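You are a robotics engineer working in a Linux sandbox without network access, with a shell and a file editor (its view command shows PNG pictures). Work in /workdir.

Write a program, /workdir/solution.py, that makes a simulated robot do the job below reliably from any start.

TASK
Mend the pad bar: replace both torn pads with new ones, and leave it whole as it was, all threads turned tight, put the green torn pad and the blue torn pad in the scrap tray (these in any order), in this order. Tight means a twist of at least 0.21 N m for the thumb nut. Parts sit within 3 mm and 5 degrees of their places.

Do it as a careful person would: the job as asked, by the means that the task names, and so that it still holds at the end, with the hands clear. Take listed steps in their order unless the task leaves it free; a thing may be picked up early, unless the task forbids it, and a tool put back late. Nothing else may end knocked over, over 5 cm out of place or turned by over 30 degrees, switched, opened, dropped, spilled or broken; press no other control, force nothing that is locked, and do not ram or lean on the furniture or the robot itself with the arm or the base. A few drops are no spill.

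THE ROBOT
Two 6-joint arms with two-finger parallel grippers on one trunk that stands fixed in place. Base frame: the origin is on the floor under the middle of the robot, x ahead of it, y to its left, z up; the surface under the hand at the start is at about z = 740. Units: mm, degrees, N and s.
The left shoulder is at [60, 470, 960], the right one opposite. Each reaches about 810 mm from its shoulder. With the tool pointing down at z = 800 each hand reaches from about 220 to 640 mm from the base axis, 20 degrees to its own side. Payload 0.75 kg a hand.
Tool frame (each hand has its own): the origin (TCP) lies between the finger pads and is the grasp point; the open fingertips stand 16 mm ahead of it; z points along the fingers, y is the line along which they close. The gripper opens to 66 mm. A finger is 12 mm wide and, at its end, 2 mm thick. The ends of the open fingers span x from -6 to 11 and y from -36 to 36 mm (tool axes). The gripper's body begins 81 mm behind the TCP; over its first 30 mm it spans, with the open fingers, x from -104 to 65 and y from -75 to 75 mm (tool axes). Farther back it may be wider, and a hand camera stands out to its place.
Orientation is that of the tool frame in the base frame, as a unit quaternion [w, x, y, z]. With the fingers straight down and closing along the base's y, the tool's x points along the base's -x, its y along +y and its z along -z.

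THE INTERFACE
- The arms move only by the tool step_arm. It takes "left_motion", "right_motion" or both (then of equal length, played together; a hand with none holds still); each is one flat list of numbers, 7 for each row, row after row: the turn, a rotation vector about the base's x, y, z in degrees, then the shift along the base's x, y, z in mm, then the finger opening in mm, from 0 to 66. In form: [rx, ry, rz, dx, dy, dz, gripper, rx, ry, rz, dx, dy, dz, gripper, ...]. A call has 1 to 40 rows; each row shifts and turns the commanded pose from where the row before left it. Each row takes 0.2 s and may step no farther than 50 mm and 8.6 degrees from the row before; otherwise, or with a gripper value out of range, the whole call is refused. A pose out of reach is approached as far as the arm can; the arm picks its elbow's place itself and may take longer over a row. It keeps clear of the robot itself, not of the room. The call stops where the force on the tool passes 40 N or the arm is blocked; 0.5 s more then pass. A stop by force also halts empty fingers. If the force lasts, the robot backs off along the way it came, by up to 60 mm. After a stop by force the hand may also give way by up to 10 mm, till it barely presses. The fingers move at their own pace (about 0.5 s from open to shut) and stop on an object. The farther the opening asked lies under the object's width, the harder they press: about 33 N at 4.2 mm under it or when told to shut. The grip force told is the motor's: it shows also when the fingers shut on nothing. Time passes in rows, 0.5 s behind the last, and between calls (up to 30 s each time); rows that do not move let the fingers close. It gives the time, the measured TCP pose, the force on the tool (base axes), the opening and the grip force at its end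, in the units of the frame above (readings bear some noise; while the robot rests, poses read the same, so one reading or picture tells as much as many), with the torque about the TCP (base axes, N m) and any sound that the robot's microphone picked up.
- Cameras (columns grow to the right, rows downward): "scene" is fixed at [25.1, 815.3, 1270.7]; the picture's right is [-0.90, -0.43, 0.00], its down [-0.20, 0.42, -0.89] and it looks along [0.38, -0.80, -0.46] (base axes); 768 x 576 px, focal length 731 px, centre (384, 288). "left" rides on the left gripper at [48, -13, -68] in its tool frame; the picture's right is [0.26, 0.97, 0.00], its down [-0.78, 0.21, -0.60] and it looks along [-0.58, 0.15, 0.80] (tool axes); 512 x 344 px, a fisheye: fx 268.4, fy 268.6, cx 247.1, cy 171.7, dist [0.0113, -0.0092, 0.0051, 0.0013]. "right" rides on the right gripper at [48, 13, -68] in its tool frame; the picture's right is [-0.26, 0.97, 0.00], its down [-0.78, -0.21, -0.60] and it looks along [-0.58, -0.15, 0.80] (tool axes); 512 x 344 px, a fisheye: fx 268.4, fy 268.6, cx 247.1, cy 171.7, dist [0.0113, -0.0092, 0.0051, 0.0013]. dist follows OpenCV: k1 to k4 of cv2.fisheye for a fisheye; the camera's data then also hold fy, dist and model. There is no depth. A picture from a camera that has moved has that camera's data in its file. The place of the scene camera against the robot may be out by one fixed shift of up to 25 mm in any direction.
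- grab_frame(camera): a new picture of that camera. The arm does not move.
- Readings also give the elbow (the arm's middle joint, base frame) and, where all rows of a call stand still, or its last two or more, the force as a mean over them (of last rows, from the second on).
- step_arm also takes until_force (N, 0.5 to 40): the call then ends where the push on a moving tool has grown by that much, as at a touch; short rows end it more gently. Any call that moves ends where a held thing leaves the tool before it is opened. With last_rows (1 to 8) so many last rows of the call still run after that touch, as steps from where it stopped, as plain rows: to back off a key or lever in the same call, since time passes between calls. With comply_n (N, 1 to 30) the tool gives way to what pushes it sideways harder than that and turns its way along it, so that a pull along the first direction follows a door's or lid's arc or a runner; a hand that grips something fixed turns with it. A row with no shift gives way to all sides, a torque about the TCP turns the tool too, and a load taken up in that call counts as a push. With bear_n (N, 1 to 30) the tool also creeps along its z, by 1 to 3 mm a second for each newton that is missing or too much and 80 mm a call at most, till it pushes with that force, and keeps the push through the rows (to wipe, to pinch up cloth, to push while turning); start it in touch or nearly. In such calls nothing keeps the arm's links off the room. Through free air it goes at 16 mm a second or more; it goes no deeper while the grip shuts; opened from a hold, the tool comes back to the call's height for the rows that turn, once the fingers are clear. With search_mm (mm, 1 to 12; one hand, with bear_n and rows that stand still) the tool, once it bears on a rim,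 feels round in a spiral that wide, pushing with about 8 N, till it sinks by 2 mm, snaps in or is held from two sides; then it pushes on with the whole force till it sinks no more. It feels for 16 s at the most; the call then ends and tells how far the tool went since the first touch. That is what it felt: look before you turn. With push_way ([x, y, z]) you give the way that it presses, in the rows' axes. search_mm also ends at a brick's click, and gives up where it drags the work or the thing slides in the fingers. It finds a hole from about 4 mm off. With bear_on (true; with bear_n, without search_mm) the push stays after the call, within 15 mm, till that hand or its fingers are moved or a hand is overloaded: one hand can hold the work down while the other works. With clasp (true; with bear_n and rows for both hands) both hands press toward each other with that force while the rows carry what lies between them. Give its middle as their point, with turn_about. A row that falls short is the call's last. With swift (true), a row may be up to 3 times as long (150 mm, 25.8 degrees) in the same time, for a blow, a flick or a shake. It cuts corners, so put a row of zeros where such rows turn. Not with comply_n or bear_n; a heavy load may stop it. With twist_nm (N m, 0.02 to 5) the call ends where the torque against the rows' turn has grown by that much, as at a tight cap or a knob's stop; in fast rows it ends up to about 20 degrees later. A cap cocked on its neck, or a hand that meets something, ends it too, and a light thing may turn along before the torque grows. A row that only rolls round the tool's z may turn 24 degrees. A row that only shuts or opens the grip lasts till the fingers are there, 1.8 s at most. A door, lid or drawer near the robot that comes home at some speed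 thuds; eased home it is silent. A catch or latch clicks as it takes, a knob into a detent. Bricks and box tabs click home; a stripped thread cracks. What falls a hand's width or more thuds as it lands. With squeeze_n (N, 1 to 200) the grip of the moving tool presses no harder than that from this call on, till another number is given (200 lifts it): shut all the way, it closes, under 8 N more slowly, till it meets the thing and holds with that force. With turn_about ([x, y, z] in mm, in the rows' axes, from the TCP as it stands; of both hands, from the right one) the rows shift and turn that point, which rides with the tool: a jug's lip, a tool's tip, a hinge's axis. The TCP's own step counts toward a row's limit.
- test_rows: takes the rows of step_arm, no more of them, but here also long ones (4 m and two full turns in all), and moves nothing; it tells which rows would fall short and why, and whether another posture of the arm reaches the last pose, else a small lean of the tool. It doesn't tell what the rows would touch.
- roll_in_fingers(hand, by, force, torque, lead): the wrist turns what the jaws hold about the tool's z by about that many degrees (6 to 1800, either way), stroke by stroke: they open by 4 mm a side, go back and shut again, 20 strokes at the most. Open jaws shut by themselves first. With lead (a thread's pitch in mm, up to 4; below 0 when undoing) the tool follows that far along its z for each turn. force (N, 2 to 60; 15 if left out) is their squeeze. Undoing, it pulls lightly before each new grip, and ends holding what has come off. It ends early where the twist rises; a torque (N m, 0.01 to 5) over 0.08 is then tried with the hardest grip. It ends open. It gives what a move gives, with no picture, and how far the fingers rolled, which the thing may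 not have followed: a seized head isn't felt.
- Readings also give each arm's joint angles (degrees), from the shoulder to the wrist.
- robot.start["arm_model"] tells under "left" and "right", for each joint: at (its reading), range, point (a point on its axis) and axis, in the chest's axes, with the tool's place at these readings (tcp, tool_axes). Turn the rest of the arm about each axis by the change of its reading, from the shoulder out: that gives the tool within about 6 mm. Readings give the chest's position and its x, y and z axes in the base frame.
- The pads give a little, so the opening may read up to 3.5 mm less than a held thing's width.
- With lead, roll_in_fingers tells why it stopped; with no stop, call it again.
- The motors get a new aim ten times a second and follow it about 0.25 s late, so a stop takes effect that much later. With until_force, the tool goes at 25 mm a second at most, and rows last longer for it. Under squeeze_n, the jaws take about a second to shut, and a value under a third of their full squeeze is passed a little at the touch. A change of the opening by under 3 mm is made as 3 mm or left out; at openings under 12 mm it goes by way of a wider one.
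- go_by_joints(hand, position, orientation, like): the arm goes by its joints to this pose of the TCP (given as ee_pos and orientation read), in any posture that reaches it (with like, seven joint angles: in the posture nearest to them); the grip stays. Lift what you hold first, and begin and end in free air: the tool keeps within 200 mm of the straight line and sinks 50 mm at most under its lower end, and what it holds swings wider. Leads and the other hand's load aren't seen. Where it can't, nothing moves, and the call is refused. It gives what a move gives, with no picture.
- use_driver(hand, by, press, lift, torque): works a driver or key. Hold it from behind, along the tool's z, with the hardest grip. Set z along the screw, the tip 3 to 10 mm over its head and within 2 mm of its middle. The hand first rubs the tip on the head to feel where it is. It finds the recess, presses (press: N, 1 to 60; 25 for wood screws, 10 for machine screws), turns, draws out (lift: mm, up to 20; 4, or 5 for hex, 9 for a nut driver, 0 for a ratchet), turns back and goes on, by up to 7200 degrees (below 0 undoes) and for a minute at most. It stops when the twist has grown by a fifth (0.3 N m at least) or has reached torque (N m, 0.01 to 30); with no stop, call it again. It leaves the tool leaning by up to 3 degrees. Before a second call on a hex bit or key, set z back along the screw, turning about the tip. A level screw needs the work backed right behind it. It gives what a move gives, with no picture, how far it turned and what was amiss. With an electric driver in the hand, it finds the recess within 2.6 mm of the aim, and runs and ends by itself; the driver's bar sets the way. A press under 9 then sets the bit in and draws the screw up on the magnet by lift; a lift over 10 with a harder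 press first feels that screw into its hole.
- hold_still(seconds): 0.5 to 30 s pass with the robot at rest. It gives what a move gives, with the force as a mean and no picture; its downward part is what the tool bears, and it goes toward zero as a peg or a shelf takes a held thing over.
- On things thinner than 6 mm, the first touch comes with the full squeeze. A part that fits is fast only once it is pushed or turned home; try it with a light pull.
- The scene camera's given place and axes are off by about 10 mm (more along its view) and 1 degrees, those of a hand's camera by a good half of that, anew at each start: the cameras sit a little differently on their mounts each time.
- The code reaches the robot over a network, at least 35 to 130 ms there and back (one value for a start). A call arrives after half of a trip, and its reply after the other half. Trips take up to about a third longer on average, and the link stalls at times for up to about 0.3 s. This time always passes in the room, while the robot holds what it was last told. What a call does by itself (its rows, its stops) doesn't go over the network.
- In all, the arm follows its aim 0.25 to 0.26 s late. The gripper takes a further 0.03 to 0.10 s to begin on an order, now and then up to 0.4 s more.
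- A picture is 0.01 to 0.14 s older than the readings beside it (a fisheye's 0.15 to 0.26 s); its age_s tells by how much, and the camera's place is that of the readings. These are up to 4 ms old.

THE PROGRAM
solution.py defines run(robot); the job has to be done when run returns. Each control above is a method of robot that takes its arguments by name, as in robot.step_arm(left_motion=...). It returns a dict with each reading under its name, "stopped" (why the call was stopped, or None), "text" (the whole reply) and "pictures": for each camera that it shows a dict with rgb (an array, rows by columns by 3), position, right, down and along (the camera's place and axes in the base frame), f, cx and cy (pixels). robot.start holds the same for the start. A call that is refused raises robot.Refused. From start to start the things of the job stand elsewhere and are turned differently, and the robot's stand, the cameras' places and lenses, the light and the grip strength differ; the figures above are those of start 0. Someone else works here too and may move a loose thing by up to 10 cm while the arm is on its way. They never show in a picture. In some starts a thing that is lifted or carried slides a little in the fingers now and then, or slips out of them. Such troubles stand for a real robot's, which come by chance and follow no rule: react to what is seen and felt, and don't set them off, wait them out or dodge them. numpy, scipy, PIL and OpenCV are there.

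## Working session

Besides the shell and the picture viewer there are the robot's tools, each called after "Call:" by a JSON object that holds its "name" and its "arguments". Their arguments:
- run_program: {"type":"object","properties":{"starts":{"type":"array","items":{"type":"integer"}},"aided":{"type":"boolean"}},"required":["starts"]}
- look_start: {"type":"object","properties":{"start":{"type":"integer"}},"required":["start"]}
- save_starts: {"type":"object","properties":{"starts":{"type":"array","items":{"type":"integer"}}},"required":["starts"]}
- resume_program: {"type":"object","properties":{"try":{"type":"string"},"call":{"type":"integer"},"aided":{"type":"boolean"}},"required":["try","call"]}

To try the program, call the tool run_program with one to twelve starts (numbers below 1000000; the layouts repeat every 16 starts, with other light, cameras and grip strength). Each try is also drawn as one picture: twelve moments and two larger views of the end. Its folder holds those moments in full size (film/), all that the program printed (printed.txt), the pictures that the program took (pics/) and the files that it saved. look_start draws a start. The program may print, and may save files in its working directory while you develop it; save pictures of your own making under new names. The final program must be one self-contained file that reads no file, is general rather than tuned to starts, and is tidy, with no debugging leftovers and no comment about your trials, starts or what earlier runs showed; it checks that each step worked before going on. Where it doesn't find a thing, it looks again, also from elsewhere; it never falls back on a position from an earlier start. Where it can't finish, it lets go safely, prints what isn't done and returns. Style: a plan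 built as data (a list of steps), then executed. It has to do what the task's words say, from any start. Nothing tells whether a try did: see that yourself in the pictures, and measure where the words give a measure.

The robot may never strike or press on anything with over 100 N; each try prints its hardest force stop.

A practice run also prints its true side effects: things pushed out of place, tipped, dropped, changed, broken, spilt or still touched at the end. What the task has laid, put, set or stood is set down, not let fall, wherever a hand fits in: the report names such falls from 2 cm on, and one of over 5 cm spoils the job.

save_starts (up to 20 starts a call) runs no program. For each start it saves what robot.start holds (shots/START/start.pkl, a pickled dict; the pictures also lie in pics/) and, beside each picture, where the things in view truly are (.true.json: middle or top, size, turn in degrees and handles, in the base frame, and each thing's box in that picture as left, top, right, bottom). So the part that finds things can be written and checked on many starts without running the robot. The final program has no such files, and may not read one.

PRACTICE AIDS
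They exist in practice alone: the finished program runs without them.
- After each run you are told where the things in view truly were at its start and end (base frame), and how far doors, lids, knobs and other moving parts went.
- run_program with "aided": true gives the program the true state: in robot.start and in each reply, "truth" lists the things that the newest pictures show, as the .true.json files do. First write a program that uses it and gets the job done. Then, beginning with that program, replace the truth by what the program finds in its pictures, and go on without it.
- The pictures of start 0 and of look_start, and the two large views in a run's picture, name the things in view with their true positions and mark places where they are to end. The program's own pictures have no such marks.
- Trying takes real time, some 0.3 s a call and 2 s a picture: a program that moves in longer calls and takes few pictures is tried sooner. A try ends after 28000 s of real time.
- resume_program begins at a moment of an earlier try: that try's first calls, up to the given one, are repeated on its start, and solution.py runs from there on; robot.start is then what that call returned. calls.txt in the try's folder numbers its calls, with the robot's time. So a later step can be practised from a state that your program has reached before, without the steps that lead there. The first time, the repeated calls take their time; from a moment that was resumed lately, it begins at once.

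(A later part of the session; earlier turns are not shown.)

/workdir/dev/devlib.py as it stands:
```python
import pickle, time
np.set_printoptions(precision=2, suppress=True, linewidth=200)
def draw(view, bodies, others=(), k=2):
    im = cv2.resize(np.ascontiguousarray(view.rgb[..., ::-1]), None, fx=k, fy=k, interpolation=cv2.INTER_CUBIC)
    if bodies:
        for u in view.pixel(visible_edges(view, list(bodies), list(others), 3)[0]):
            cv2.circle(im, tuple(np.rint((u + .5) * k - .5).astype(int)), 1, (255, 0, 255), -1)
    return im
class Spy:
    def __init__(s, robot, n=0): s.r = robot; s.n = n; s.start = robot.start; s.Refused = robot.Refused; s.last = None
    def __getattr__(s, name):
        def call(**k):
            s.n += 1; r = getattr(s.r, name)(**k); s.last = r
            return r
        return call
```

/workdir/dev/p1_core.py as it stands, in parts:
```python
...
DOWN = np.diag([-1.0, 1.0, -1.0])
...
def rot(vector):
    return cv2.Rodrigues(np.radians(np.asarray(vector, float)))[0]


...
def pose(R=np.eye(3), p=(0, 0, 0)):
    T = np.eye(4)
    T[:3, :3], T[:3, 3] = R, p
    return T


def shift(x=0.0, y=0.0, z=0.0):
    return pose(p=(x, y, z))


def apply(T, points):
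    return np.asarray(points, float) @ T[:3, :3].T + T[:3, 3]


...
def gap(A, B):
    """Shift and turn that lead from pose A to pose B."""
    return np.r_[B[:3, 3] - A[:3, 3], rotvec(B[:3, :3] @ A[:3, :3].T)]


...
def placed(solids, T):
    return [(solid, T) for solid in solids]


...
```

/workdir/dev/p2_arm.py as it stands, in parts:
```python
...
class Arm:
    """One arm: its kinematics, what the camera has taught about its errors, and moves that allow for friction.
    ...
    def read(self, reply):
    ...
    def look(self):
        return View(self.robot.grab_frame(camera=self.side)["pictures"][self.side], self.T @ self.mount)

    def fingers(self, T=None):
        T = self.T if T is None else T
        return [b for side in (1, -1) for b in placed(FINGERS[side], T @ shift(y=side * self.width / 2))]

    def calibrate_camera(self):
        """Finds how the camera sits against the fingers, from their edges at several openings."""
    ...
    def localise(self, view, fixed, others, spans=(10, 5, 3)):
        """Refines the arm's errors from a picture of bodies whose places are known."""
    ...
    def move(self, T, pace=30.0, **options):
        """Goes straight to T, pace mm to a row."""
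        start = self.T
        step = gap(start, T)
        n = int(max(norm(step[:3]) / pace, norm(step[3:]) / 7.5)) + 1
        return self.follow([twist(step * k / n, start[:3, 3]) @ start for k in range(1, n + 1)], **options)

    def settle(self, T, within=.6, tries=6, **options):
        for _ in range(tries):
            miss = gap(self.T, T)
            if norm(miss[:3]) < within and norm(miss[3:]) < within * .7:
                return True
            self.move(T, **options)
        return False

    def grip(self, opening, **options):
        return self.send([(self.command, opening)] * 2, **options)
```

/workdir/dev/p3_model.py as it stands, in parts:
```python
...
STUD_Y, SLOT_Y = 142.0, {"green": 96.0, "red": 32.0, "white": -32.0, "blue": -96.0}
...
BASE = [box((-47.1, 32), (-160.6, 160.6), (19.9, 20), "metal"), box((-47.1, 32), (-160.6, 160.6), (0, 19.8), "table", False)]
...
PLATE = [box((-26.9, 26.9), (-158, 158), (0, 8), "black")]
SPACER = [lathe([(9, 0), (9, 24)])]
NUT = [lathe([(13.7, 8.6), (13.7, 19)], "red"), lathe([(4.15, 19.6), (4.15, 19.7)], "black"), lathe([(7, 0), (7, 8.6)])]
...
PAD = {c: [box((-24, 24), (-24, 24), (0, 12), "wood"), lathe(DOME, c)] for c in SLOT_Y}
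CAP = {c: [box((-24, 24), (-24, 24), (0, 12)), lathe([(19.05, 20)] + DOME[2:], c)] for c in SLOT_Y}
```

Call:
{"name": "run_program", "arguments": {"starts": [12,9]}}

```text
start 12: the program ran to its end; ended at 258 s after 98 calls; force stops 0; side effects: none; picture: runs/006_start12/film.png
truly, at the start (base frame, mm): silicone pad middle [255.0, 72.0, 763.0], turned -86.0 degrees; silicone pad middle [385.0, 232.0, 783.0], turned -90.0 degrees; silicone pad middle [385.0, 168.0, 783.0], turned -90.0 degrees; silicone pad middle [354.0, -103.0, 763.0], turned -65.0 degrees; clamp plate middle [385.0, 200.0, 776.0], turned -90.0 degrees; steel spacer middle [385.0, 342.0, 792.0], turned -90.0 degrees; steel spacer middle [385.0, 58.0, 792.0], turned -90.0 degrees; thumb nut middle [385.0, 342.0, 813.0], turned -90.0 degrees; thumb nut middle [385.0, 58.0, 813.0], turned -90.0 degrees; torn pad middle [385.0, 296.0, 783.0], turned -90.0 degrees; torn pad middle [385.0, 104.0, 783.0], turned -90.0 degrees; scrap tray top [460.0, -125.0, 744.0], turned -90.0 degrees; pad bar leaflet middle [654.0, 307.0, 873.0], turned -74.0 degrees; scrap tray middle [460.0, -125.0, 755.0], turned -90.0 degrees
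truly, at the end (base frame, mm): silicone pad middle [255.0, 72.0, 763.0], turned -86.0 degrees; silicone pad middle [385.0, 232.0, 783.0], turned -90.0 degrees; silicone pad middle [385.0, 168.0, 783.0], turned -90.0 degrees; silicone pad middle [354.0, -103.0, 763.0], turned -65.0 degrees; clamp plate middle [385.0, 200.0, 776.0], turned -90.0 degrees; steel spacer middle [385.0, 342.0, 792.0], turned -90.0 degrees; steel spacer middle [385.0, 58.0, 792.0], turned -90.0 degrees; thumb nut middle [385.0, 342.0, 813.0], turned -90.0 degrees; thumb nut middle [385.0, 58.0, 813.0], turned -90.0 degrees; torn pad middle [385.0, 296.0, 783.0], turned -90.0 degrees; torn pad middle [385.0, 104.0, 783.0], turned -90.0 degrees; scrap tray top [460.0, -125.0, 744.0], turned -90.0 degrees; scrap tray middle [460.0, -125.0, 755.0], turned -90.0 degrees; pad bar leaflet middle [654.0, 307.0, 873.0], turned -74.0 degrees
8] [-0.12 -0.21  0.31 -0.21 -0.14  0.1 ]
step [0.16 0.49 0.38 0.15 0.08 0.23] [-0.09 -0.21  0.37 -0.2  -0.37  0.1 ]
step [0.2  0.59 0.45 0.18 0.09 0.27] [-0.08 -0.19  0.41 -0.29 -0.35  0.2 ]
step [0.23 0.69 0.53 0.21 0.1  0.32] [-0.08 -0.14  0.56  0.11 -0.34  0.2 ] later [-0.   -0.01  0.25 -0.15 -0.13  0.  ]
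step [0.26 0.79 0.6  0.24 0.12 0.36] [-0.05 -0.11  1.01 -0.12 -0.59  0.3 ]
step [0.3  0.89 0.67 0.27 0.13 0.41] [ 0.06 -0.13  1.12 -0.12 -0.57  0.4 ]
step [0.33 0.99 0.75 0.3  0.15 0.45] [ 0.04  0.13  1.21 -0.13 -0.07  0.4 ]
step [0.36 1.09 0.83 0.33 0.16 0.5 ] [ 0.05  0.14  1.2  -0.12 -0.07  0.4 ] later [ 0.02  0.06 -0.01  0.01  0.01 -0.  ]
step [0.4  1.19 0.9  0.36 0.18 0.54] [ 0.07  0.2   1.2  -0.11 -0.25  0.4 ]
step [0.43 1.29 0.97 0.39 0.2  0.59] [ 0.06  0.34  1.2   0.18 -0.37  0.4 ]
step [0.36 1.09 0.83 0.33 0.16 0.5 ] [ 0.12  0.3   1.22  0.11 -0.14  0.4 ]
step [0.3  0.89 0.67 0.27 0.13 0.41] [ 0.13  0.3   1.24  0.11 -0.13  0.4 ] later [-0.04  0.   -0.03  0.08 -0.02  0.  ]
step [0.23 0.69 0.53 0.21 0.1  0.32] [ 0.11  0.29  1.2   0.1  -0.15  0.4 ]
step [0.16 0.49 0.38 0.15 0.08 0.23] [ 0.12  0.33  1.18 -0.19 -0.39  0.4 ]
step [0.1  0.3  0.22 0.09 0.05 0.14] [ 0.12  0.34  1.15 -0.19 -0.3   0.4 ]
step [0.03 0.1  0.08 0.03 0.02 0.05] [ 0.07  0.32  1.13 -0.12 -0.44  0.4 ] later [ 0.04 -0.04 -0.08 -0.08 -0.01 -0.  ]
step [-0.03 -0.1  -0.08 -0.03 -0.02 -0.05] [ 0.07  0.14  0.8  -0.12 -0.37  0.4 ]
step [-0.1  -0.3  -0.22 -0.09 -0.05 -0.14] [-0.24  0.08  0.68 -0.12 -0.35  0.3 ]
step [-0.16 -0.49 -0.38 -0.15 -0.08 -0.23] [-0.29 -0.1   0.59 -0.14 -0.36 -0.2 ]
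step [-0.23 -0.69 -0.53 -0.21 -0.1  -0.32] [-0.51 -0.37  0.52 -0.1  -0.45 -0.4 ] later [-0.03 -0.08 -0.06 -0.01 -0.05  0.  ]
(400, 300, 900) d8 mean [ 0.03  2.62 -0.96  0.18 -0.24  0.15] std [0.62 1.06 0.78 0.06 0.13 0.09]
(400, 300, 900) d12 mean [ 0.16  2.14  0.08  0.08 -0.37  0.14] std [0.94 0.49 1.38 0.15 0.22 0.08]
(400, 300, 900) slow mean [-1.29  2.5  -0.22  0.17 -0.23  0.06] std [0.93 1.07 1.19 0.07 0.14 0.08]
(400, 300, 900) ramp mean [-1.88  2.61 -1.48  0.11 -0.02  0.4 ] std [0.71 0.47 0.51 0.1  0.19 0.17]
(400, 60, 900) d8 mean [-0.1   3.39 -2.21  0.56  0.53  0.17] std [1.07 0.76 2.25 0.15 0.11 0.11]
(400, 60, 900) d12 mean [ 0.61  3.09 -1.97  0.48  0.42  0.21] std [0.8  0.61 1.32 0.2  0.22 0.11]
(400, 60, 900) slow mean [ 1.35  2.72 -2.57  0.44  0.4   0.15] std [1.01 0.97 1.97 0.13 0.11 0.1 ]
(400, 60, 900) ramp mean [-0.41  4.07 -3.31  0.59  0.69  0.09] std [1.16 0.48 1.33 0.25 0.14 0.08]

start 9: the program ran to its end; ended at 252 s after 98 calls; force stops 0; side effects: none; picture: runs/006_start9/film.png
truly, at the start (base frame, mm): silicone pad middle [284.0, -153.0, 763.0], turned -48.0 degrees; silicone pad middle [385.0, 82.0, 783.0], turned -90.0 degrees; silicone pad middle [385.0, 18.0, 783.0], turned -90.0 degrees; silicone pad middle [512.0, -85.0, 763.0], turned -109.0 degrees; clamp plate middle [385.0, 50.0, 776.0], turned -90.0 degrees; steel spacer middle [385.0, 192.0, 792.0], turned -90.0 degrees; steel spacer middle [385.0, -92.0, 792.0], turned -90.0 degrees; thumb nut middle [385.0, 192.0, 813.0], turned -90.0 degrees; thumb nut middle [385.0, -92.0, 813.0], turned -90.0 degrees; torn pad middle [385.0, 146.0, 783.0], turned -90.0 degrees; torn pad middle [385.0, -46.0, 783.0], turned -90.0 degrees; scrap tray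 top [460.0, -275.0, 744.0], turned -90.0 degrees; scrap tray middle [460.0, -275.0, 755.0], turned -90.0 degrees; pad bar leaflet middle [663.0, 50.0, 873.0], turned -91.0 degrees
truly, at the end (base frame, mm): silicone pad middle [284.0, -153.0, 763.0], turned -48.0 degrees; silicone pad middle [385.0, 82.0, 783.0], turned -90.0 degrees; silicone pad middle [385.0, 18.0, 783.0], turned -90.0 degrees; silicone pad middle [512.0, -85.0, 763.0], turned -109.0 degrees; clamp plate middle [385.0, 50.0, 776.0], turned -90.0 degrees; steel spacer middle [385.0, 192.0, 792.0], turned -90.0 degrees; steel spacer middle [385.0, -92.0, 792.0], turned -90.0 degrees; thumb nut middle [385.0, 192.0, 813.0], turned -90.0 degrees; thumb nut middle [385.0, -92.0, 813.0], turned -90.0 degrees; torn pad middle [385.0, 146.0, 783.0], turned -90.0 degrees; torn pad middle [385.0, -46.0, 783.0], turned -90.0 degrees; scrap tray top [460.0, -275.0, 744.0], turned -90.0 degrees; pad bar leaflet middle [663.0, 50.0, 873.0], turned -91.0 degrees; scrap tray middle [460.0, -275.0, 755.0], turned -90.0 degrees
[0.01 0.02 0.06 0.   0.01 0.  ]
step [0.13 0.4  0.3  0.12 0.06 0.18] [-0.02 -0.19  0.03  0.09 -0.09 -0.1 ]
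step [0.16 0.49 0.38 0.15 0.08 0.23] [-0.03  0.04  0.05  0.09  0.25 -0.1 ]
step [0.2  0.59 0.45 0.18 0.09 0.27] [-0.03  0.03  0.06  0.09  0.26 -0.  ]
step [0.23 0.69 0.53 0.21 0.1  0.32] [-0.01  0.07  0.22  0.09  0.09 -0.  ] later [ 0.03  0.    0.08  0.01 -0.01 -0.  ]
step [0.26 0.79 0.6  0.24 0.12 0.36] [ 0.03  0.25  0.29  0.11  0.37 -0.  ]
step [0.3  0.89 0.67 0.27 0.13 0.41] [ 0.04  0.27  0.28  0.12  0.3  -0.  ]
step [0.33 0.99 0.75 0.3  0.15 0.45] [0.11 0.49 0.49 0.11 0.2  0.3 ]
step [0.36 1.09 0.83 0.33 0.16 0.5 ] [0.24 0.54 0.51 0.12 0.19 0.4 ] later [ 0.05  0.04  0.03 -0.02  0.    0.  ]
step [0.4  1.19 0.9  0.36 0.18 0.54] [0.3  0.58 0.57 0.1  0.19 0.5 ]
step [0.43 1.29 0.97 0.39 0.2  0.59] [0.31 0.85 0.59 0.51 0.57 0.5 ]
step [0.36 1.09 0.83 0.33 0.16 0.5 ] [0.31 0.88 0.58 0.3  0.55 0.6 ]
step [0.3  0.89 0.67 0.27 0.13 0.41] [0.27 0.86 0.61 0.49 0.42 0.2 ] later [-0.01 -0.01 -0.01 -0.   -0.   -0.1 ]
step [0.23 0.69 0.53 0.21 0.1  0.32] [0.29 0.88 0.55 0.3  0.44 0.1 ]
step [0.16 0.49 0.38 0.15 0.08 0.23] [0.29 0.89 0.53 0.3  0.42 0.1 ]
step [0.1  0.3  0.22 0.09 0.05 0.14] [0.3  0.82 0.5  0.3  0.09 0.1 ]
step [0.03 0.1  0.08 0.03 0.02 0.05] [0.29 0.8  0.49 0.3  0.2  0.1 ] later [-0.02 -0.08 -0.06 -0.01 -0.08  0.  ]
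step [-0.03 -0.1  -0.08 -0.03 -0.02 -0.05] [0.27 0.67 0.3  0.33 0.17 0.1 ]
step [-0.1  -0.3  -0.22 -0.09 -0.05 -0.14] [ 0.26  0.53  0.1  -0.07  0.19  0.1 ]
step [-0.16 -0.49 -0.38 -0.15 -0.08 -0.23] [ 0.24  0.02 -0.12 -0.08  0.08 -0.1 ]
step [-0.23 -0.69 -0.53 -0.21 -0.1  -0.32] [ 0.18  0.01 -0.29 -0.11  0.3  -0.2 ] later [-0.07  0.01 -0.12  0.01 -0.02 -0.  ]
(400, 300, 900) d8 mean [-0.57  0.    0.08  0.08  0.28 -0.05] std [0.76 0.87 0.58 0.14 0.17 0.13]
(400, 300, 900) d12 mean [-0.39 -0.29  0.14 -0.02  0.14 -0.08] std [0.49 0.71 0.37 0.08 0.11 0.16]
(400, 300, 900) slow mean [ 0.42 -0.82 -0.   -0.    0.19 -0.09] std [0.7  0.33 0.42 0.09 0.15 0.14]
(400, 300, 900) ramp mean [-0.81  0.35 -1.19  0.03  0.59  0.31] std [0.45 0.37 0.48 0.13 0.08 0.15]
(400, 60, 900) d8 mean [ 0.11 -0.95 -1.54 -0.16 -0.07 -0.1 ] std [1.74 0.87 1.6  0.3  0.16 0.18]
(400, 60, 900) d12 mean [ 0.34 -0.27 -1.3  -0.1  -0.03 -0.01] std [0.55 0.74 0.97 0.17 0.15 0.1 ]
(400, 60, 900) slow mean [ 0.91 -0.28 -1.44 -0.07 -0.07  0.02] std [0.67 0.84 0.8  0.11 0.14 0.09]
(400, 60, 900) ramp mean [ 0.79  1.14 -3.12  0.02  0.14  0.15] std [0.85 0.63 1.07 0.26 0.19 0.11]
```

```bash
cd /workdir; cat runs/006_start12/printed.txt
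```

```text
step [0. 0. 0. 0. 0. 0.] [-0.15 -0.19 -0.11 -0.12 -0.17  0.  ]
step [0.03 0.1  0.08 0.03 0.02 0.05] [-0.16 -0.2  -0.03 -0.13 -0.27  0.  ]
step [0.07 0.2  0.15 0.06 0.03 0.09] [-0.16 -0.22  0.22 -0.13 -0.53 -0.  ]
step [0.1  0.3  0.22 0.09 0.05 0.14] [-0.13 -0.26  0.31 -0.21 -0.17  0.1 ] later [ 0.01  0.04 -0.01  0.    0.02 -0.  ]
step [0.13 0.4  0.3  0.12 0.06 0.18] [-0.12 -0.21  0.31 -0.21 -0.14  0.1 ]
step [0.16 0.49 0.38 0.15 0.08 0.23] [-0.09 -0.21  0.37 -0.2  -0.37  0.1 ]
step [0.2  0.59 0.45 0.18 0.09 0.27] [-0.08 -0.19  0.41 -0.29 -0.35  0.2 ]
step [0.23 0.69 0.53 0.21 0.1  0.32] [-0.08 -0.14  0.56  0.11 -0.34  0.2 ] later [-0.   -0.01  0.25 -0.15 -0.13  0.  ]
step [0.26 0.79 0.6  0.24 0.12 0.36] [-0.05 -0.11  1.01 -0.12 -0.59  0.3 ]
step [0.3  0.89 0.67 0.27 0.13 0.41] [ 0.06 -0.13  1.12 -0.12 -0.57  0.4 ]
step [0.33 0.99 0.75 0.3  0.15 0.45] [ 0.04  0.13  1.21 -0.13 -0.07  0.4 ]
step [0.36 1.09 0.83 0.33 0.16 0.5 ] [ 0.05  0.14  1.2  -0.12 -0.07  0.4 ] later [ 0.02  0.06 -0.01  0.01  0.01 -0.  ]
step [0.4  1.19 0.9  0.36 0.18 0.54] [ 0.07  0.2   1.2  -0.11 -0.25  0.4 ]
step [0.43 1.29 0.97 0.39 0.2  0.59] [ 0.06  0.34  1.2   0.18 -0.37  0.4 ]
step [0.36 1.09 0.83 0.33 0.16 0.5 ] [ 0.12  0.3   1.22  0.11 -0.14  0.4 ]
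step [0.3  0.89 0.67 0.27 0.13 0.41] [ 0.13  0.3   1.24  0.11 -0.13  0.4 ] later [-0.04  0.   -0.03  0.08 -0.02  0.  ]
step [0.23 0.69 0.53 0.21 0.1  0.32] [ 0.11  0.29  1.2   0.1  -0.15  0.4 ]
step [0.16 0.49 0.38 0.15 0.08 0.23] [ 0.12  0.33  1.18 -0.19 -0.39  0.4 ]
step [0.1  0.3  0.22 0.09 0.05 0.14] [ 0.12  0.34  1.15 -0.19 -0.3   0.4 ]
step [0.03 0.1  0.08 0.03 0.02 0.05] [ 0.07  0.32  1.13 -0.12 -0.44  0.4 ] later [ 0.04 -0.04 -0.08 -0.08 -0.01 -0.  ]
step [-0.03 -0.1  -0.08 -0.03 -0.02 -0.05] [ 0.07  0.14  0.8  -0.12 -0.37  0.4 ]
step [-0.1  -0.3  -0.22 -0.09 -0.05 -0.14] [-0.24  0.08  0.68 -0.12 -0.35  0.3 ]
step [-0.16 -0.49 -0.38 -0.15 -0.08 -0.23] [-0.29 -0.1   0.59 -0.14 -0.36 -0.2 ]
step [-0.23 -0.69 -0.53 -0.21 -0.1  -0.32] [-0.51 -0.37  0.52 -0.1  -0.45 -0.4 ] later [-0.03 -0.08 -0.06 -0.01 -0.05  0.  ]
(400, 300, 900) d8 mean [ 0.03  2.62 -0.96  0.18 -0.24  0.15] std [0.62 1.06 0.78 0.06 0.13 0.09]
(400, 300, 900) d12 mean [ 0.16  2.14  0.08  0.08 -0.37  0.14] std [0.94 0.49 1.38 0.15 0.22 0.08]
(400, 300, 900) slow mean [-1.29  2.5  -0.22  0.17 -0.23  0.06] std [0.93 1.07 1.19 0.07 0.14 0.08]
(400, 300, 900) ramp mean [-1.88  2.61 -1.48  0.11 -0.02  0.4 ] std [0.71 0.47 0.51 0.1  0.19 0.17]
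(400, 60, 900) d8 mean [-0.1   3.39 -2.21  0.56  0.53  0.17] std [1.07 0.76 2.25 0.15 0.11 0.11]
(400, 60, 900) d12 mean [ 0.61  3.09 -1.97  0.48  0.42  0.21] std [0.8  0.61 1.32 0.2  0.22 0.11]
(400, 60, 900) slow mean [ 1.35  2.72 -2.57  0.44  0.4   0.15] std [1.01 0.97 1.97 0.13 0.11 0.1 ]
(400, 60, 900) ramp mean [-0.41  4.07 -3.31  0.59  0.69  0.09] std [1.16 0.48 1.33 0.25 0.14 0.08]
```

```bash
cd /workdir; cat >> dev/devlib.py <<'EOF'
def brief(r,side='left'):
    return ' | '.join(l for l in r['text'].split('\n') if not l.startswith(('right_' if side=='left' else 'left_','chest')) and 'elbow' not in l and 'orient' not in l and 'joint' not in l)
def bar_model(B,nuts=(1,-1),spacers=(1,-1),plate=True,pads=SLOT_Y):
    M=placed(BASE,B)+(placed(PLATE,B@shift(z=32)) if plate else [])
    for c in pads: M+=placed(CAP[c] if plate else PAD[c],B@shift(0,SLOT_Y[c],20))
    for s in spacers: M+=placed(SPACER,B@shift(0,s*142,40))
    for s in nuts: M+=placed(NUT,B@shift(0,s*142,64))
    return M
def save_arms(name,arms,extra,n):
    pickle.dump(([{k:v for k,v in a.__dict__.items() if k not in('robot','reply')} for a in arms],extra),open(name+'.pkl','wb')); print('saved',name,'at call',n)
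def load_arms(robot,path):
    ds,extra=pickle.load(open(path,'rb')); out=[]
    for d in ds:
        a=Arm.__new__(Arm); a.__dict__.update(d); a.robot=robot; out.append(a)
    return out,extra
EOF
cat > dev/exp2.py <<'EOF'
def run(robot):
    robot=Spy(robot); S=robot.start
    bar=np.array([t for t in S['truth'] if t['name']=='clamp plate'][0]['centre']); B=shift(bar[0],bar[1],740)
    M=bar_model(B)
    L,R=Arm(robot,'left'),Arm(robot,'right')
    R.move(pose(DOWN,(280,-430,1000)))
    a=L
    a.move(pose(rot(Y*15)@DOWN,(270,430,900))); a.calibrate_camera()
    for p,yaw,sp in (((-50,0,220),0,(30,30,20,10,5,3)),((-40,90,140),-30,(15,10,5,3)),((-30,-40,140),30,(10,5,3)),((0,142,130),-90,(10,5,3)),((0,142,130),0,(10,5,3)),((0,142,110),-30,(10,5,3))):
        T=pose(rot(Z*yaw)@DOWN,apply(B,p)); a.move(T); a.read(robot.hold_still(seconds=.5))
        f=a.localise(a.look(),M,a.fingers(),sp); print(f.x,f.found,f.share)
    a.settle(T,opening=45,within=.8)
    T=pose(rot(Z*-30)@DOWN,apply(B,(0,142,85))); a.move(T,pace=6); print(gap(T,a.T),a.settle(T,within=.8))
    f=a.localise(a.look(),M,a.fingers()); print(f.x,f.found,f.share)
    save_arms('s1',[L,R],B,robot.n)
    a.grip(0); print(a.width,gap(T,a.T)); v=a.look()
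    for i in range(3):
        r=robot.roll_in_fingers(hand='left',by=-720,lead=-1.0,force=25); a.read(r); print(brief(r)); print(gap(T,a.T)); a.look()
EOF
cat dev/p1_core.py dev/p2_arm.py dev/p3_model.py dev/devlib.py dev/exp2.py > solution.py
```

```text
(no output)
```

Call:
{"name": "run_program", "arguments": {"starts": [12], "aided": true}}

```text
start 12: the program ran to its end; ended at 243 s after 41 calls; force stops 0; side effects: pb torn green is still touched; picture: runs/007_start12/film.png
truly, at the start (base frame, mm): silicone pad middle [255.0, 72.0, 763.0], turned -86.0 degrees; silicone pad middle [385.0, 232.0, 783.0], turned -90.0 degrees; silicone pad middle [385.0, 168.0, 783.0], turned -90.0 degrees; silicone pad middle [354.0, -103.0, 763.0], turned -65.0 degrees; clamp plate middle [385.0, 200.0, 776.0], turned -90.0 degrees; steel spacer middle [385.0, 342.0, 792.0], turned -90.0 degrees; steel spacer middle [385.0, 58.0, 792.0], turned -90.0 degrees; thumb nut middle [385.0, 342.0, 813.0], turned -90.0 degrees; thumb nut middle [385.0, 58.0, 813.0], turned -90.0 degrees; torn pad middle [385.0, 296.0, 783.0], turned -90.0 degrees; torn pad middle [385.0, 104.0, 783.0], turned -90.0 degrees; scrap tray top [460.0, -125.0, 744.0], turned -90.0 degrees; pad bar leaflet middle [654.0, 307.0, 873.0], turned -74.0 degrees; scrap tray middle [460.0, -125.0, 755.0], turned -90.0 degrees
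truly, at the end (base frame, mm): silicone pad middle [255.0, 72.0, 763.0], turned -86.0 degrees; silicone pad middle [385.0, 232.0, 783.0], turned -90.0 degrees; silicone pad middle [385.0, 168.0, 783.0], turned -90.0 degrees; silicone pad middle [354.0, -103.0, 763.0], turned -65.0 degrees; clamp plate middle [385.0, 200.0, 776.0], turned -90.0 degrees; steel spacer middle [384.0, 342.0, 792.0], turned -90.0 degrees; steel spacer middle [385.0, 58.0, 792.0], turned -90.0 degrees; thumb nut middle [385.0, 342.0, 814.0], turned 151.0 degrees; thumb nut middle [385.0, 58.0, 813.0], turned -90.0 degrees; torn pad middle [384.0, 295.0, 783.0], turned -90.0 degrees; torn pad middle [385.0, 104.0, 783.0], turned -90.0 degrees; scrap tray top [460.0, -125.0, 744.0], turned -90.0 degrees; pad bar leaflet middle [654.0, 307.0, 873.0], turned -74.0 degrees; scrap tray middle [460.0, -125.0, 755.0], turned -90.0 degrees
[-4.51  2.52 -0.27 -2.21  4.63  2.37] 371 0.8648018648018648
[ 2.49  0.69 -0.01 -0.45 -0.03 -0.14] 298 0.861271676300578
[ 0.73 -0.17  1.74 -0.34 -0.07 -0.07] 289 0.7983425414364641
[ 1.31  0.65 -0.96 -0.81  0.57 -0.18] 465 0.8454545454545455
[ 0.68 -1.07 -0.21 -0.04  0.06 -0.02] 190 0.7450980392156863
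[ 0.29 -0.   -0.18 -0.34  0.18 -0.19] 244 0.8
[-1.11  0.81 -1.2   0.07 -0.16 -0.25] True
[-0.05  0.33  0.32 -0.3  -0.01 -0.11] 241 0.7927631578947368
saved s1 at call 33
29.7 [-0.36  0.11  0.2   0.16 -0.12 -0.14]
t: 105.2 | left_ee_pos: [385.6, 344.6, 814.0] | left_force: [-0.7, 1.4, 0.9] | left_mean force: [-0.39, 1.08, 0.61] | left_moment: [-0.05, -0.01, -0.06] | left_width: 66.1 | left_finger_force: 0.0 | fingers rolled: -242.0 | strokes: 4
[   0.46    1.28  -11.21    1.03   -1.43 -175.15]
t: 176.2 | left_ee_pos: [389.7, 345.7, 814.1] | left_force: [1.2, 0.1, 0.8] | left_mean force: [1.49, -0.24, 0.54] | left_moment: [0.11, 0.1, -0.12] | left_width: 65.8 | left_finger_force: 0.0 | fingers rolled: -3.0 | strokes: 3
[   3.85    2.9   -11.68   -0.78   -3.95 -169.42]
t: 242.4 | left_ee_pos: [391.4, 346.9, 808.7] | left_force: [3.6, 0.1, -3.4] | left_mean force: [3.93, -0.32, -3.57] | left_moment: [-0.01, 0.08, 0.0] | left_width: 65.8 | left_finger_force: 0.1 | fingers rolled: -3.0 | strokes: 3
[   4.27    4.92  -18.08   -4.75   -7.58 -162.89]
```

```bash
cd /workdir; ls; ls dev runs; cat dev/p1_core.py
```

```text
dev
pics
runs
shots
solution.py
start0
dev:
an1.py
an2.py
an3.py
an4.py
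ba.py
bar0.py
bar1.py
devlib.py
exp1.py
exp2.py
exp3.py
fing1.py
fing2.py
kin0.py
mounts.pkl
p1_core.py
p2_arm.py
p3_model.py
poses.pkl
vis0.py
z1.py

runs:
002_start10
003_start12
004_start15
004_start6
004_start9
005_start12
006_start12
006_start9
007_start12
import cv2
import numpy as np
from numpy.linalg import inv, norm
from scipy.spatial import ConvexHull
from scipy.spatial.transform import Rotation

# ---------------------------------------------------------------- rigid motions (mm, degrees)

X, Y, Z = np.eye(3)
DOWN = np.diag([-1.0, 1.0, -1.0])


class Trouble(Exception):
    """A step did not work."""


def rot(vector):
    return cv2.Rodrigues(np.radians(np.asarray(vector, float)))[0]


def rotvec(R):
    return Rotation.from_matrix(R).as_rotvec(degrees=True)


def pose(R=np.eye(3), p=(0, 0, 0)):
    T = np.eye(4)
    T[:3, :3], T[:3, 3] = R, p
    return T


def shift(x=0.0, y=0.0, z=0.0):
    return pose(p=(x, y, z))


def apply(T, points):
    return np.asarray(points, float) @ T[:3, :3].T + T[:3, 3]


def twist(x, pivot):
    """The motion that turns by x[3:] about pivot and then shifts by x[:3]."""
    R = rot(x[3:])
    return pose(R, pivot + np.asarray(x[:3]) - R @ pivot)


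def gap(A, B):
    """Shift and turn that lead from pose A to pose B."""
    return np.r_[B[:3, 3] - A[:3, 3], rotvec(B[:3, :3] @ A[:3, :3].T)]


def heading(v):
    return np.degrees(np.arctan2(v[1], v[0]))


def wrap(angle, period=360.0):
    return (angle + period / 2) % period - period / 2


def tilt(T):
    return np.degrees(np.arccos(np.clip(T[2, 2], -1, 1)))


# ---------------------------------------------------------------- pictures

# Middle and spread of (log red/green, log blue/green, log brightness), balanced on the table mat.
COLOURS = {
    "table": ((-.29, -.17, 0.0), (.07, .07, .35)),
    "green": ((-.42, -1.0, -.15), (.16, .38, .6)),
    "red": ((.80, -.08, -.15), (.30, .13, .6)),
    "blue": ((-.40, .48, -.15), (.17, .17, .6)),
    "white": ((.02, -.04, .35), (.07, .07, .35)),
    "wood": ((.22, -.45, 0.0), (.09, .16, .55)),
    "yellow": ((.16, -1.15, .2), (.09, .40, .45)),
    "black": ((-.02, .03, -1.1), (.11, .12, .5)),
    "metal": ((-.03, 0.0, .1), (.10, .07, .6)),
}
COLOUR = {name: i for i, name in enumerate(COLOURS)}
MAT_RGB = np.float32([110, 150, 125])


class View:
    """A picture with its camera's pose and, for each pixel, how well it suits each colour."""

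    def __init__(self, picture, T=None):
        self.rgb = picture["rgb"]
        self.h, self.w = self.rgb.shape[:2]
        axes = np.array([picture["right"], picture["down"], picture["along"]]).T
        self.T = pose(axes, picture["position"]) if T is None else T
        self.dist = picture.get("dist")
        self.f = np.array([picture["f"], picture.get("fy", picture["f"])])
        self.c = np.array([picture["cx"], picture["cy"]])
        smooth = cv2.GaussianBlur(self.rgb.astype(np.float32), (0, 0), 0.7)
        a, b, _ = self.tints(smooth)
        mat = (a < -.12) & (a > -.55) & (b > -.38) & (b < .05) & (smooth[..., 1] > 50)
        self.img = smooth * MAT_RGB / (np.median(smooth[mat], 0) if mat.sum() > 500 else MAT_RGB)
        tints = self.tints(self.img)
        like = np.dstack([np.exp(-.5 * sum(((t - m) / s) ** 2 for t, m, s in zip(tints, *c)))
                          for c in COLOURS.values()])
        self.like = like / (like + .25 * like.max(2, keepdims=True) + .003)

    @staticmethod
    def tints(img):
        log = np.log(img + 10)
        return log[..., 0] - log[..., 1], log[..., 2] - log[..., 1], np.log((img.mean(2) + 10) / 138)

    def bend(self, angle):
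        return np.polyval([*self.dist[::-1], 1], angle * angle)

    def pixel(self, points):
        p = (points - self.T[:3, 3]) @ self.T[:3, :3]
        if self.dist is None:
            return self.c + self.f * p[..., :2] / np.maximum(p[..., 2:], 1e-3)
        r = np.hypot(p[..., 0], p[..., 1]) + 1e-9
        angle = np.minimum(np.arctan2(r, p[..., 2]), 1.6)
        return self.c + self.f * p[..., :2] * (angle * self.bend(angle) / r)[..., None]

    def ray(self, pixels):
        m = (np.asarray(pixels, float) - self.c) / self.f
        r = norm(m, axis=-1) + 1e-9
        angle = np.arctan(r)
        if self.dist is not None:
            for _ in range(5):
                angle = r / self.bend(angle)
        d = np.concatenate([m * (np.sin(angle) / r)[..., None], np.cos(angle)[..., None]], -1)
        return d @ self.T[:3, :3].T

    def at_height(self, pixels, z):
        d = self.ray(pixels)
        return self.T[:3, 3] + d * ((z - self.T[2, 3]) / np.minimum(d[..., 2], -1e-3))[..., None]

    def inside(self, u, margin=4):
        return (u > margin).all(-1) & (u[..., 0] < self.w - 1 - margin) & (u[..., 1] < self.h - 1 - margin)

    def suits(self, u, colour):
        x, y = np.moveaxis(np.rint(u).astype(int), -1, 0)
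        return self.like[y.clip(0, self.h - 1), x.clip(0, self.w - 1), colour]


class Solid:
    """A convex body of one colour. Its outline is sought in pictures only if it is traced."""

    def __init__(self, points, colour=None, traced=True):
        self.points = np.asarray(points, float)
        self.colour = COLOUR.get(colour, -1)
        self.traced = traced and colour is not None
        hull = ConvexHull(self.points)
        self.planes, face = np.unique(hull.equations.round(6), axis=0, return_inverse=True)
        face = face.ravel()
        edges = np.array([(tri[k - 2], tri[k - 1], face[i], face[j])
                          for i, (tri, near) in enumerate(zip(hull.simplices, hull.neighbors))
                          for k, j in enumerate(near) if i < j and face[i] != face[j]])
        self.ends, self.faces = self.points[edges[:, :2]], edges[:, 2:]
        self.middle = self.points.mean(0)
        self.radius = norm(self.points - self.middle, axis=1).max()

    def hit(self, eye, rays):
        depth = np.full(len(rays), np.inf)
        m = self.middle - eye
        near = np.flatnonzero(m @ m - (rays @ m) ** 2 < self.radius ** 2)
        if len(near):
            slope = rays[near] @ self.planes[:, :3].T
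            t = -(self.planes[:, :3] @ eye + self.planes[:, 3]) / np.where(slope == 0, 1e-12, slope)
            enter, leave = np.where(slope < 0, t, 0).max(1), np.where(slope >= 0, t, np.inf).min(1)
            depth[near] = np.where((enter < leave) & (leave > 0), enter, np.inf)
        return depth

    def outline(self, eye, step):
        """Points on the outline, step radians apart, with their outward normals."""
        front = self.planes[:, :3] @ eye + self.planes[:, 3] > 0
        ends = self.ends[front[self.faces[:, 0]] != front[self.faces[:, 1]]]
        along, sight = ends[:, 1] - ends[:, 0], ends.mean(1) - eye
        normal = np.cross(sight, along)
        length = norm(normal, axis=1) / (sight ** 2).sum(1)
        normal *= (np.sign(normal @ (eye - self.middle)) / (norm(normal, axis=1) + 1e-12))[:, None]
        run = np.r_[0, np.cumsum(length)]
        at = np.arange(step / 2, run[-1], step)
        i = np.searchsorted(run, at) - 1
        return ends[i, 0] + along[i] * ((at - run[i]) / length[i])[:, None], normal[i]


def box(xs, ys, zs, colour=None, traced=True):
    return Solid([(x, y, z) for x in xs for y in ys for z in zs], colour, traced)


def lathe(profile, colour=None, at=(0, 0), sides=24, traced=True):
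    a = np.arange(sides) * 2 * np.pi / sides
    rings = [np.c_[at[0] + r * np.cos(a), at[1] + r * np.sin(a), np.full(sides, z)] for r, z in profile]
    return Solid(np.vstack(rings), colour, traced)


def placed(solids, T):
    return [(solid, T) for solid in solids]


def cast(view, bodies, pixels):
    """Index of the body that each pixel shows (-1 for none) and its distance."""
    rays = view.ray(pixels)
    best, who = np.full(len(rays), np.inf), np.full(len(rays), -1)
    for i, (solid, T) in enumerate(bodies):
        depth = solid.hit((view.T[:3, 3] - T[:3, 3]) @ T[:3, :3], rays @ T[:3, :3])
        nearer = depth < best
        best[nearer], who[nearer] = depth[nearer], i
    return who, best


def visible_edges(view, bodies, others, step=4.0):
    """Outline points that should show, their normals in the picture and the colours inside and outside."""
    points, normals, owner = [], [], []
    for i, (solid, T) in enumerate(bodies):
        if solid.traced:
            p, n = solid.outline((view.T[:3, 3] - T[:3, 3]) @ T[:3, :3], step / view.f[0])
            points.append(apply(T, p))
            normals.append(n @ T[:3, :3].T)
            owner += [i] * len(p)
    points, normals, owner = np.vstack(points), np.vstack(normals), np.array(owner, int)
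    u = view.pixel(points)
    shown = view.inside(u)
    points, normals, owner, u = points[shown], normals[shown], owner[shown], u[shown]
    tangent = view.pixel(points + 1e-3 * np.cross(normals, points - view.T[:3, 3])) - u
    n = tangent[:, ::-1] * (1, -1) / (norm(tangent, axis=1, keepdims=True) + 1e-12)
    n *= np.sign(((view.pixel(points + .1 * normals) - u) * n).sum(1))[:, None]
    everything = bodies + others
    colours = np.array([solid.colour for solid, _ in everything] + [COLOUR["table"]])
    on, behind, beyond = cast(view, everything, np.vstack([u - .3 * n, u - 2 * n, u + 2 * n]))[0].reshape(3, -1)
    inner, outer = colours[owner], colours[beyond]
    keep = (on == owner) & (colours[behind] == inner) & (outer != inner) & (outer >= 0)
    return points[keep], n[keep], inner[keep], outer[keep]


def seek_edges(view, u, n, inner, outer, span):
    """Offsets along the normals to the best step from the inner to the outer colour, and which were found."""
    s = np.arange(-span - 3, span + 3.01, .5)
    line = u[:, None] + n[:, None] * s[:, None]
    across = (n[:, ::-1] * (-1, 1))[:, None]
    profile = sum(cv2.remap(view.img, (line + k * across).astype(np.float32), None, cv2.INTER_LINEAR,
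                            borderMode=cv2.BORDER_REPLICATE) for k in (-1, 0, 1)) / 3
    slope = norm(profile[:, 2:] - profile[:, :-2], axis=2)[:, 4:-4]
    a, b = view.suits(line, inner[:, None]), view.suits(line, outer[:, None])
    match = a[:, 2:-10] * np.maximum(b[:, 10:-2], .35 * (1 - a[:, 10:-2]))
    middle = slope[:, 1:-1]
    peak = (middle >= slope[:, :-2]) & (middle > slope[:, 2:]) & (middle > 4)
    score = peak * match * np.sqrt(np.minimum(middle, 25)) * np.exp(-.5 * (s[6:-6] / span) ** 2)
    i, j = np.arange(len(u)), score.argmax(1)
    before, top, after = slope[i, j], slope[i, j + 1], slope[i, j + 2]
    offset = s[6:-6][j] + .25 * (after - before) / np.maximum(2 * top - before - after, 1e-6)
    return offset, peak[i, j] & (match[i, j] > .12)


class Fit:
    """Moves a model, against a prior, until its edges lie on those in one or more pictures.

    edges(D) gives (view, points, normals, inner, outer) for each picture, for the model moved by D.
    The prior is six standard deviations, or a covariance, of shift and turn about pivot.
    """

    def __init__(self, edges, pivot, prior, spans):
        prior = np.asarray(prior, float)
        weight = inv(prior if prior.ndim == 2 else np.diag(prior ** 2))
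        pivot = np.array(pivot, float)
        self.x, self.D, self.info = np.zeros(6), np.eye(4), np.zeros((6, 6))
        self.found, self.share = 0, 0.0
        for span in spans:
            matches, total = [], 0
            for view, points, n, inner, outer in edges(self.D):
                total += len(points)
                if len(points):
                    u = view.pixel(points)
                    offset, ok = seek_edges(view, u, n, inner, outer, span)
                    matches.append((view, apply(inv(self.D), points[ok]), n[ok], ((u * n).sum(1) + offset)[ok]))
            if sum(len(m[1]) for m in matches) < 6:
                return

            def misses(x):
                D = twist(x, pivot)
                return np.concatenate([(v.pixel(apply(D, p)) * n).sum(1) - goal for v, p, n, goal in matches])

            for scale in np.geomspace(span, max(span / 6, .6), 6):
                r = misses(self.x)
                J = np.column_stack([(misses(self.x + e) - r) * 100 for e in np.eye(6) * .01])
                Jw = J.T / (1 + (r / scale) ** 2) ** 2 / max(scale, 1) ** 2
                self.info = Jw @ J
                self.x = self.x - np.linalg.solve(self.info + weight, Jw @ r + weight @ self.x)
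            self.D = twist(self.x, pivot)
        self.found = int((abs(misses(self.x)) < 1.2).sum())
        self.share = self.found / total


def fit_bodies(view, bodies, others, pivot, prior, spans=(10, 5, 3)):
    def edges(D):
        return [(view, *visible_edges(view, [(solid, D @ T) for solid, T in bodies], others))]

    return Fit(edges, pivot, prior, spans)
```

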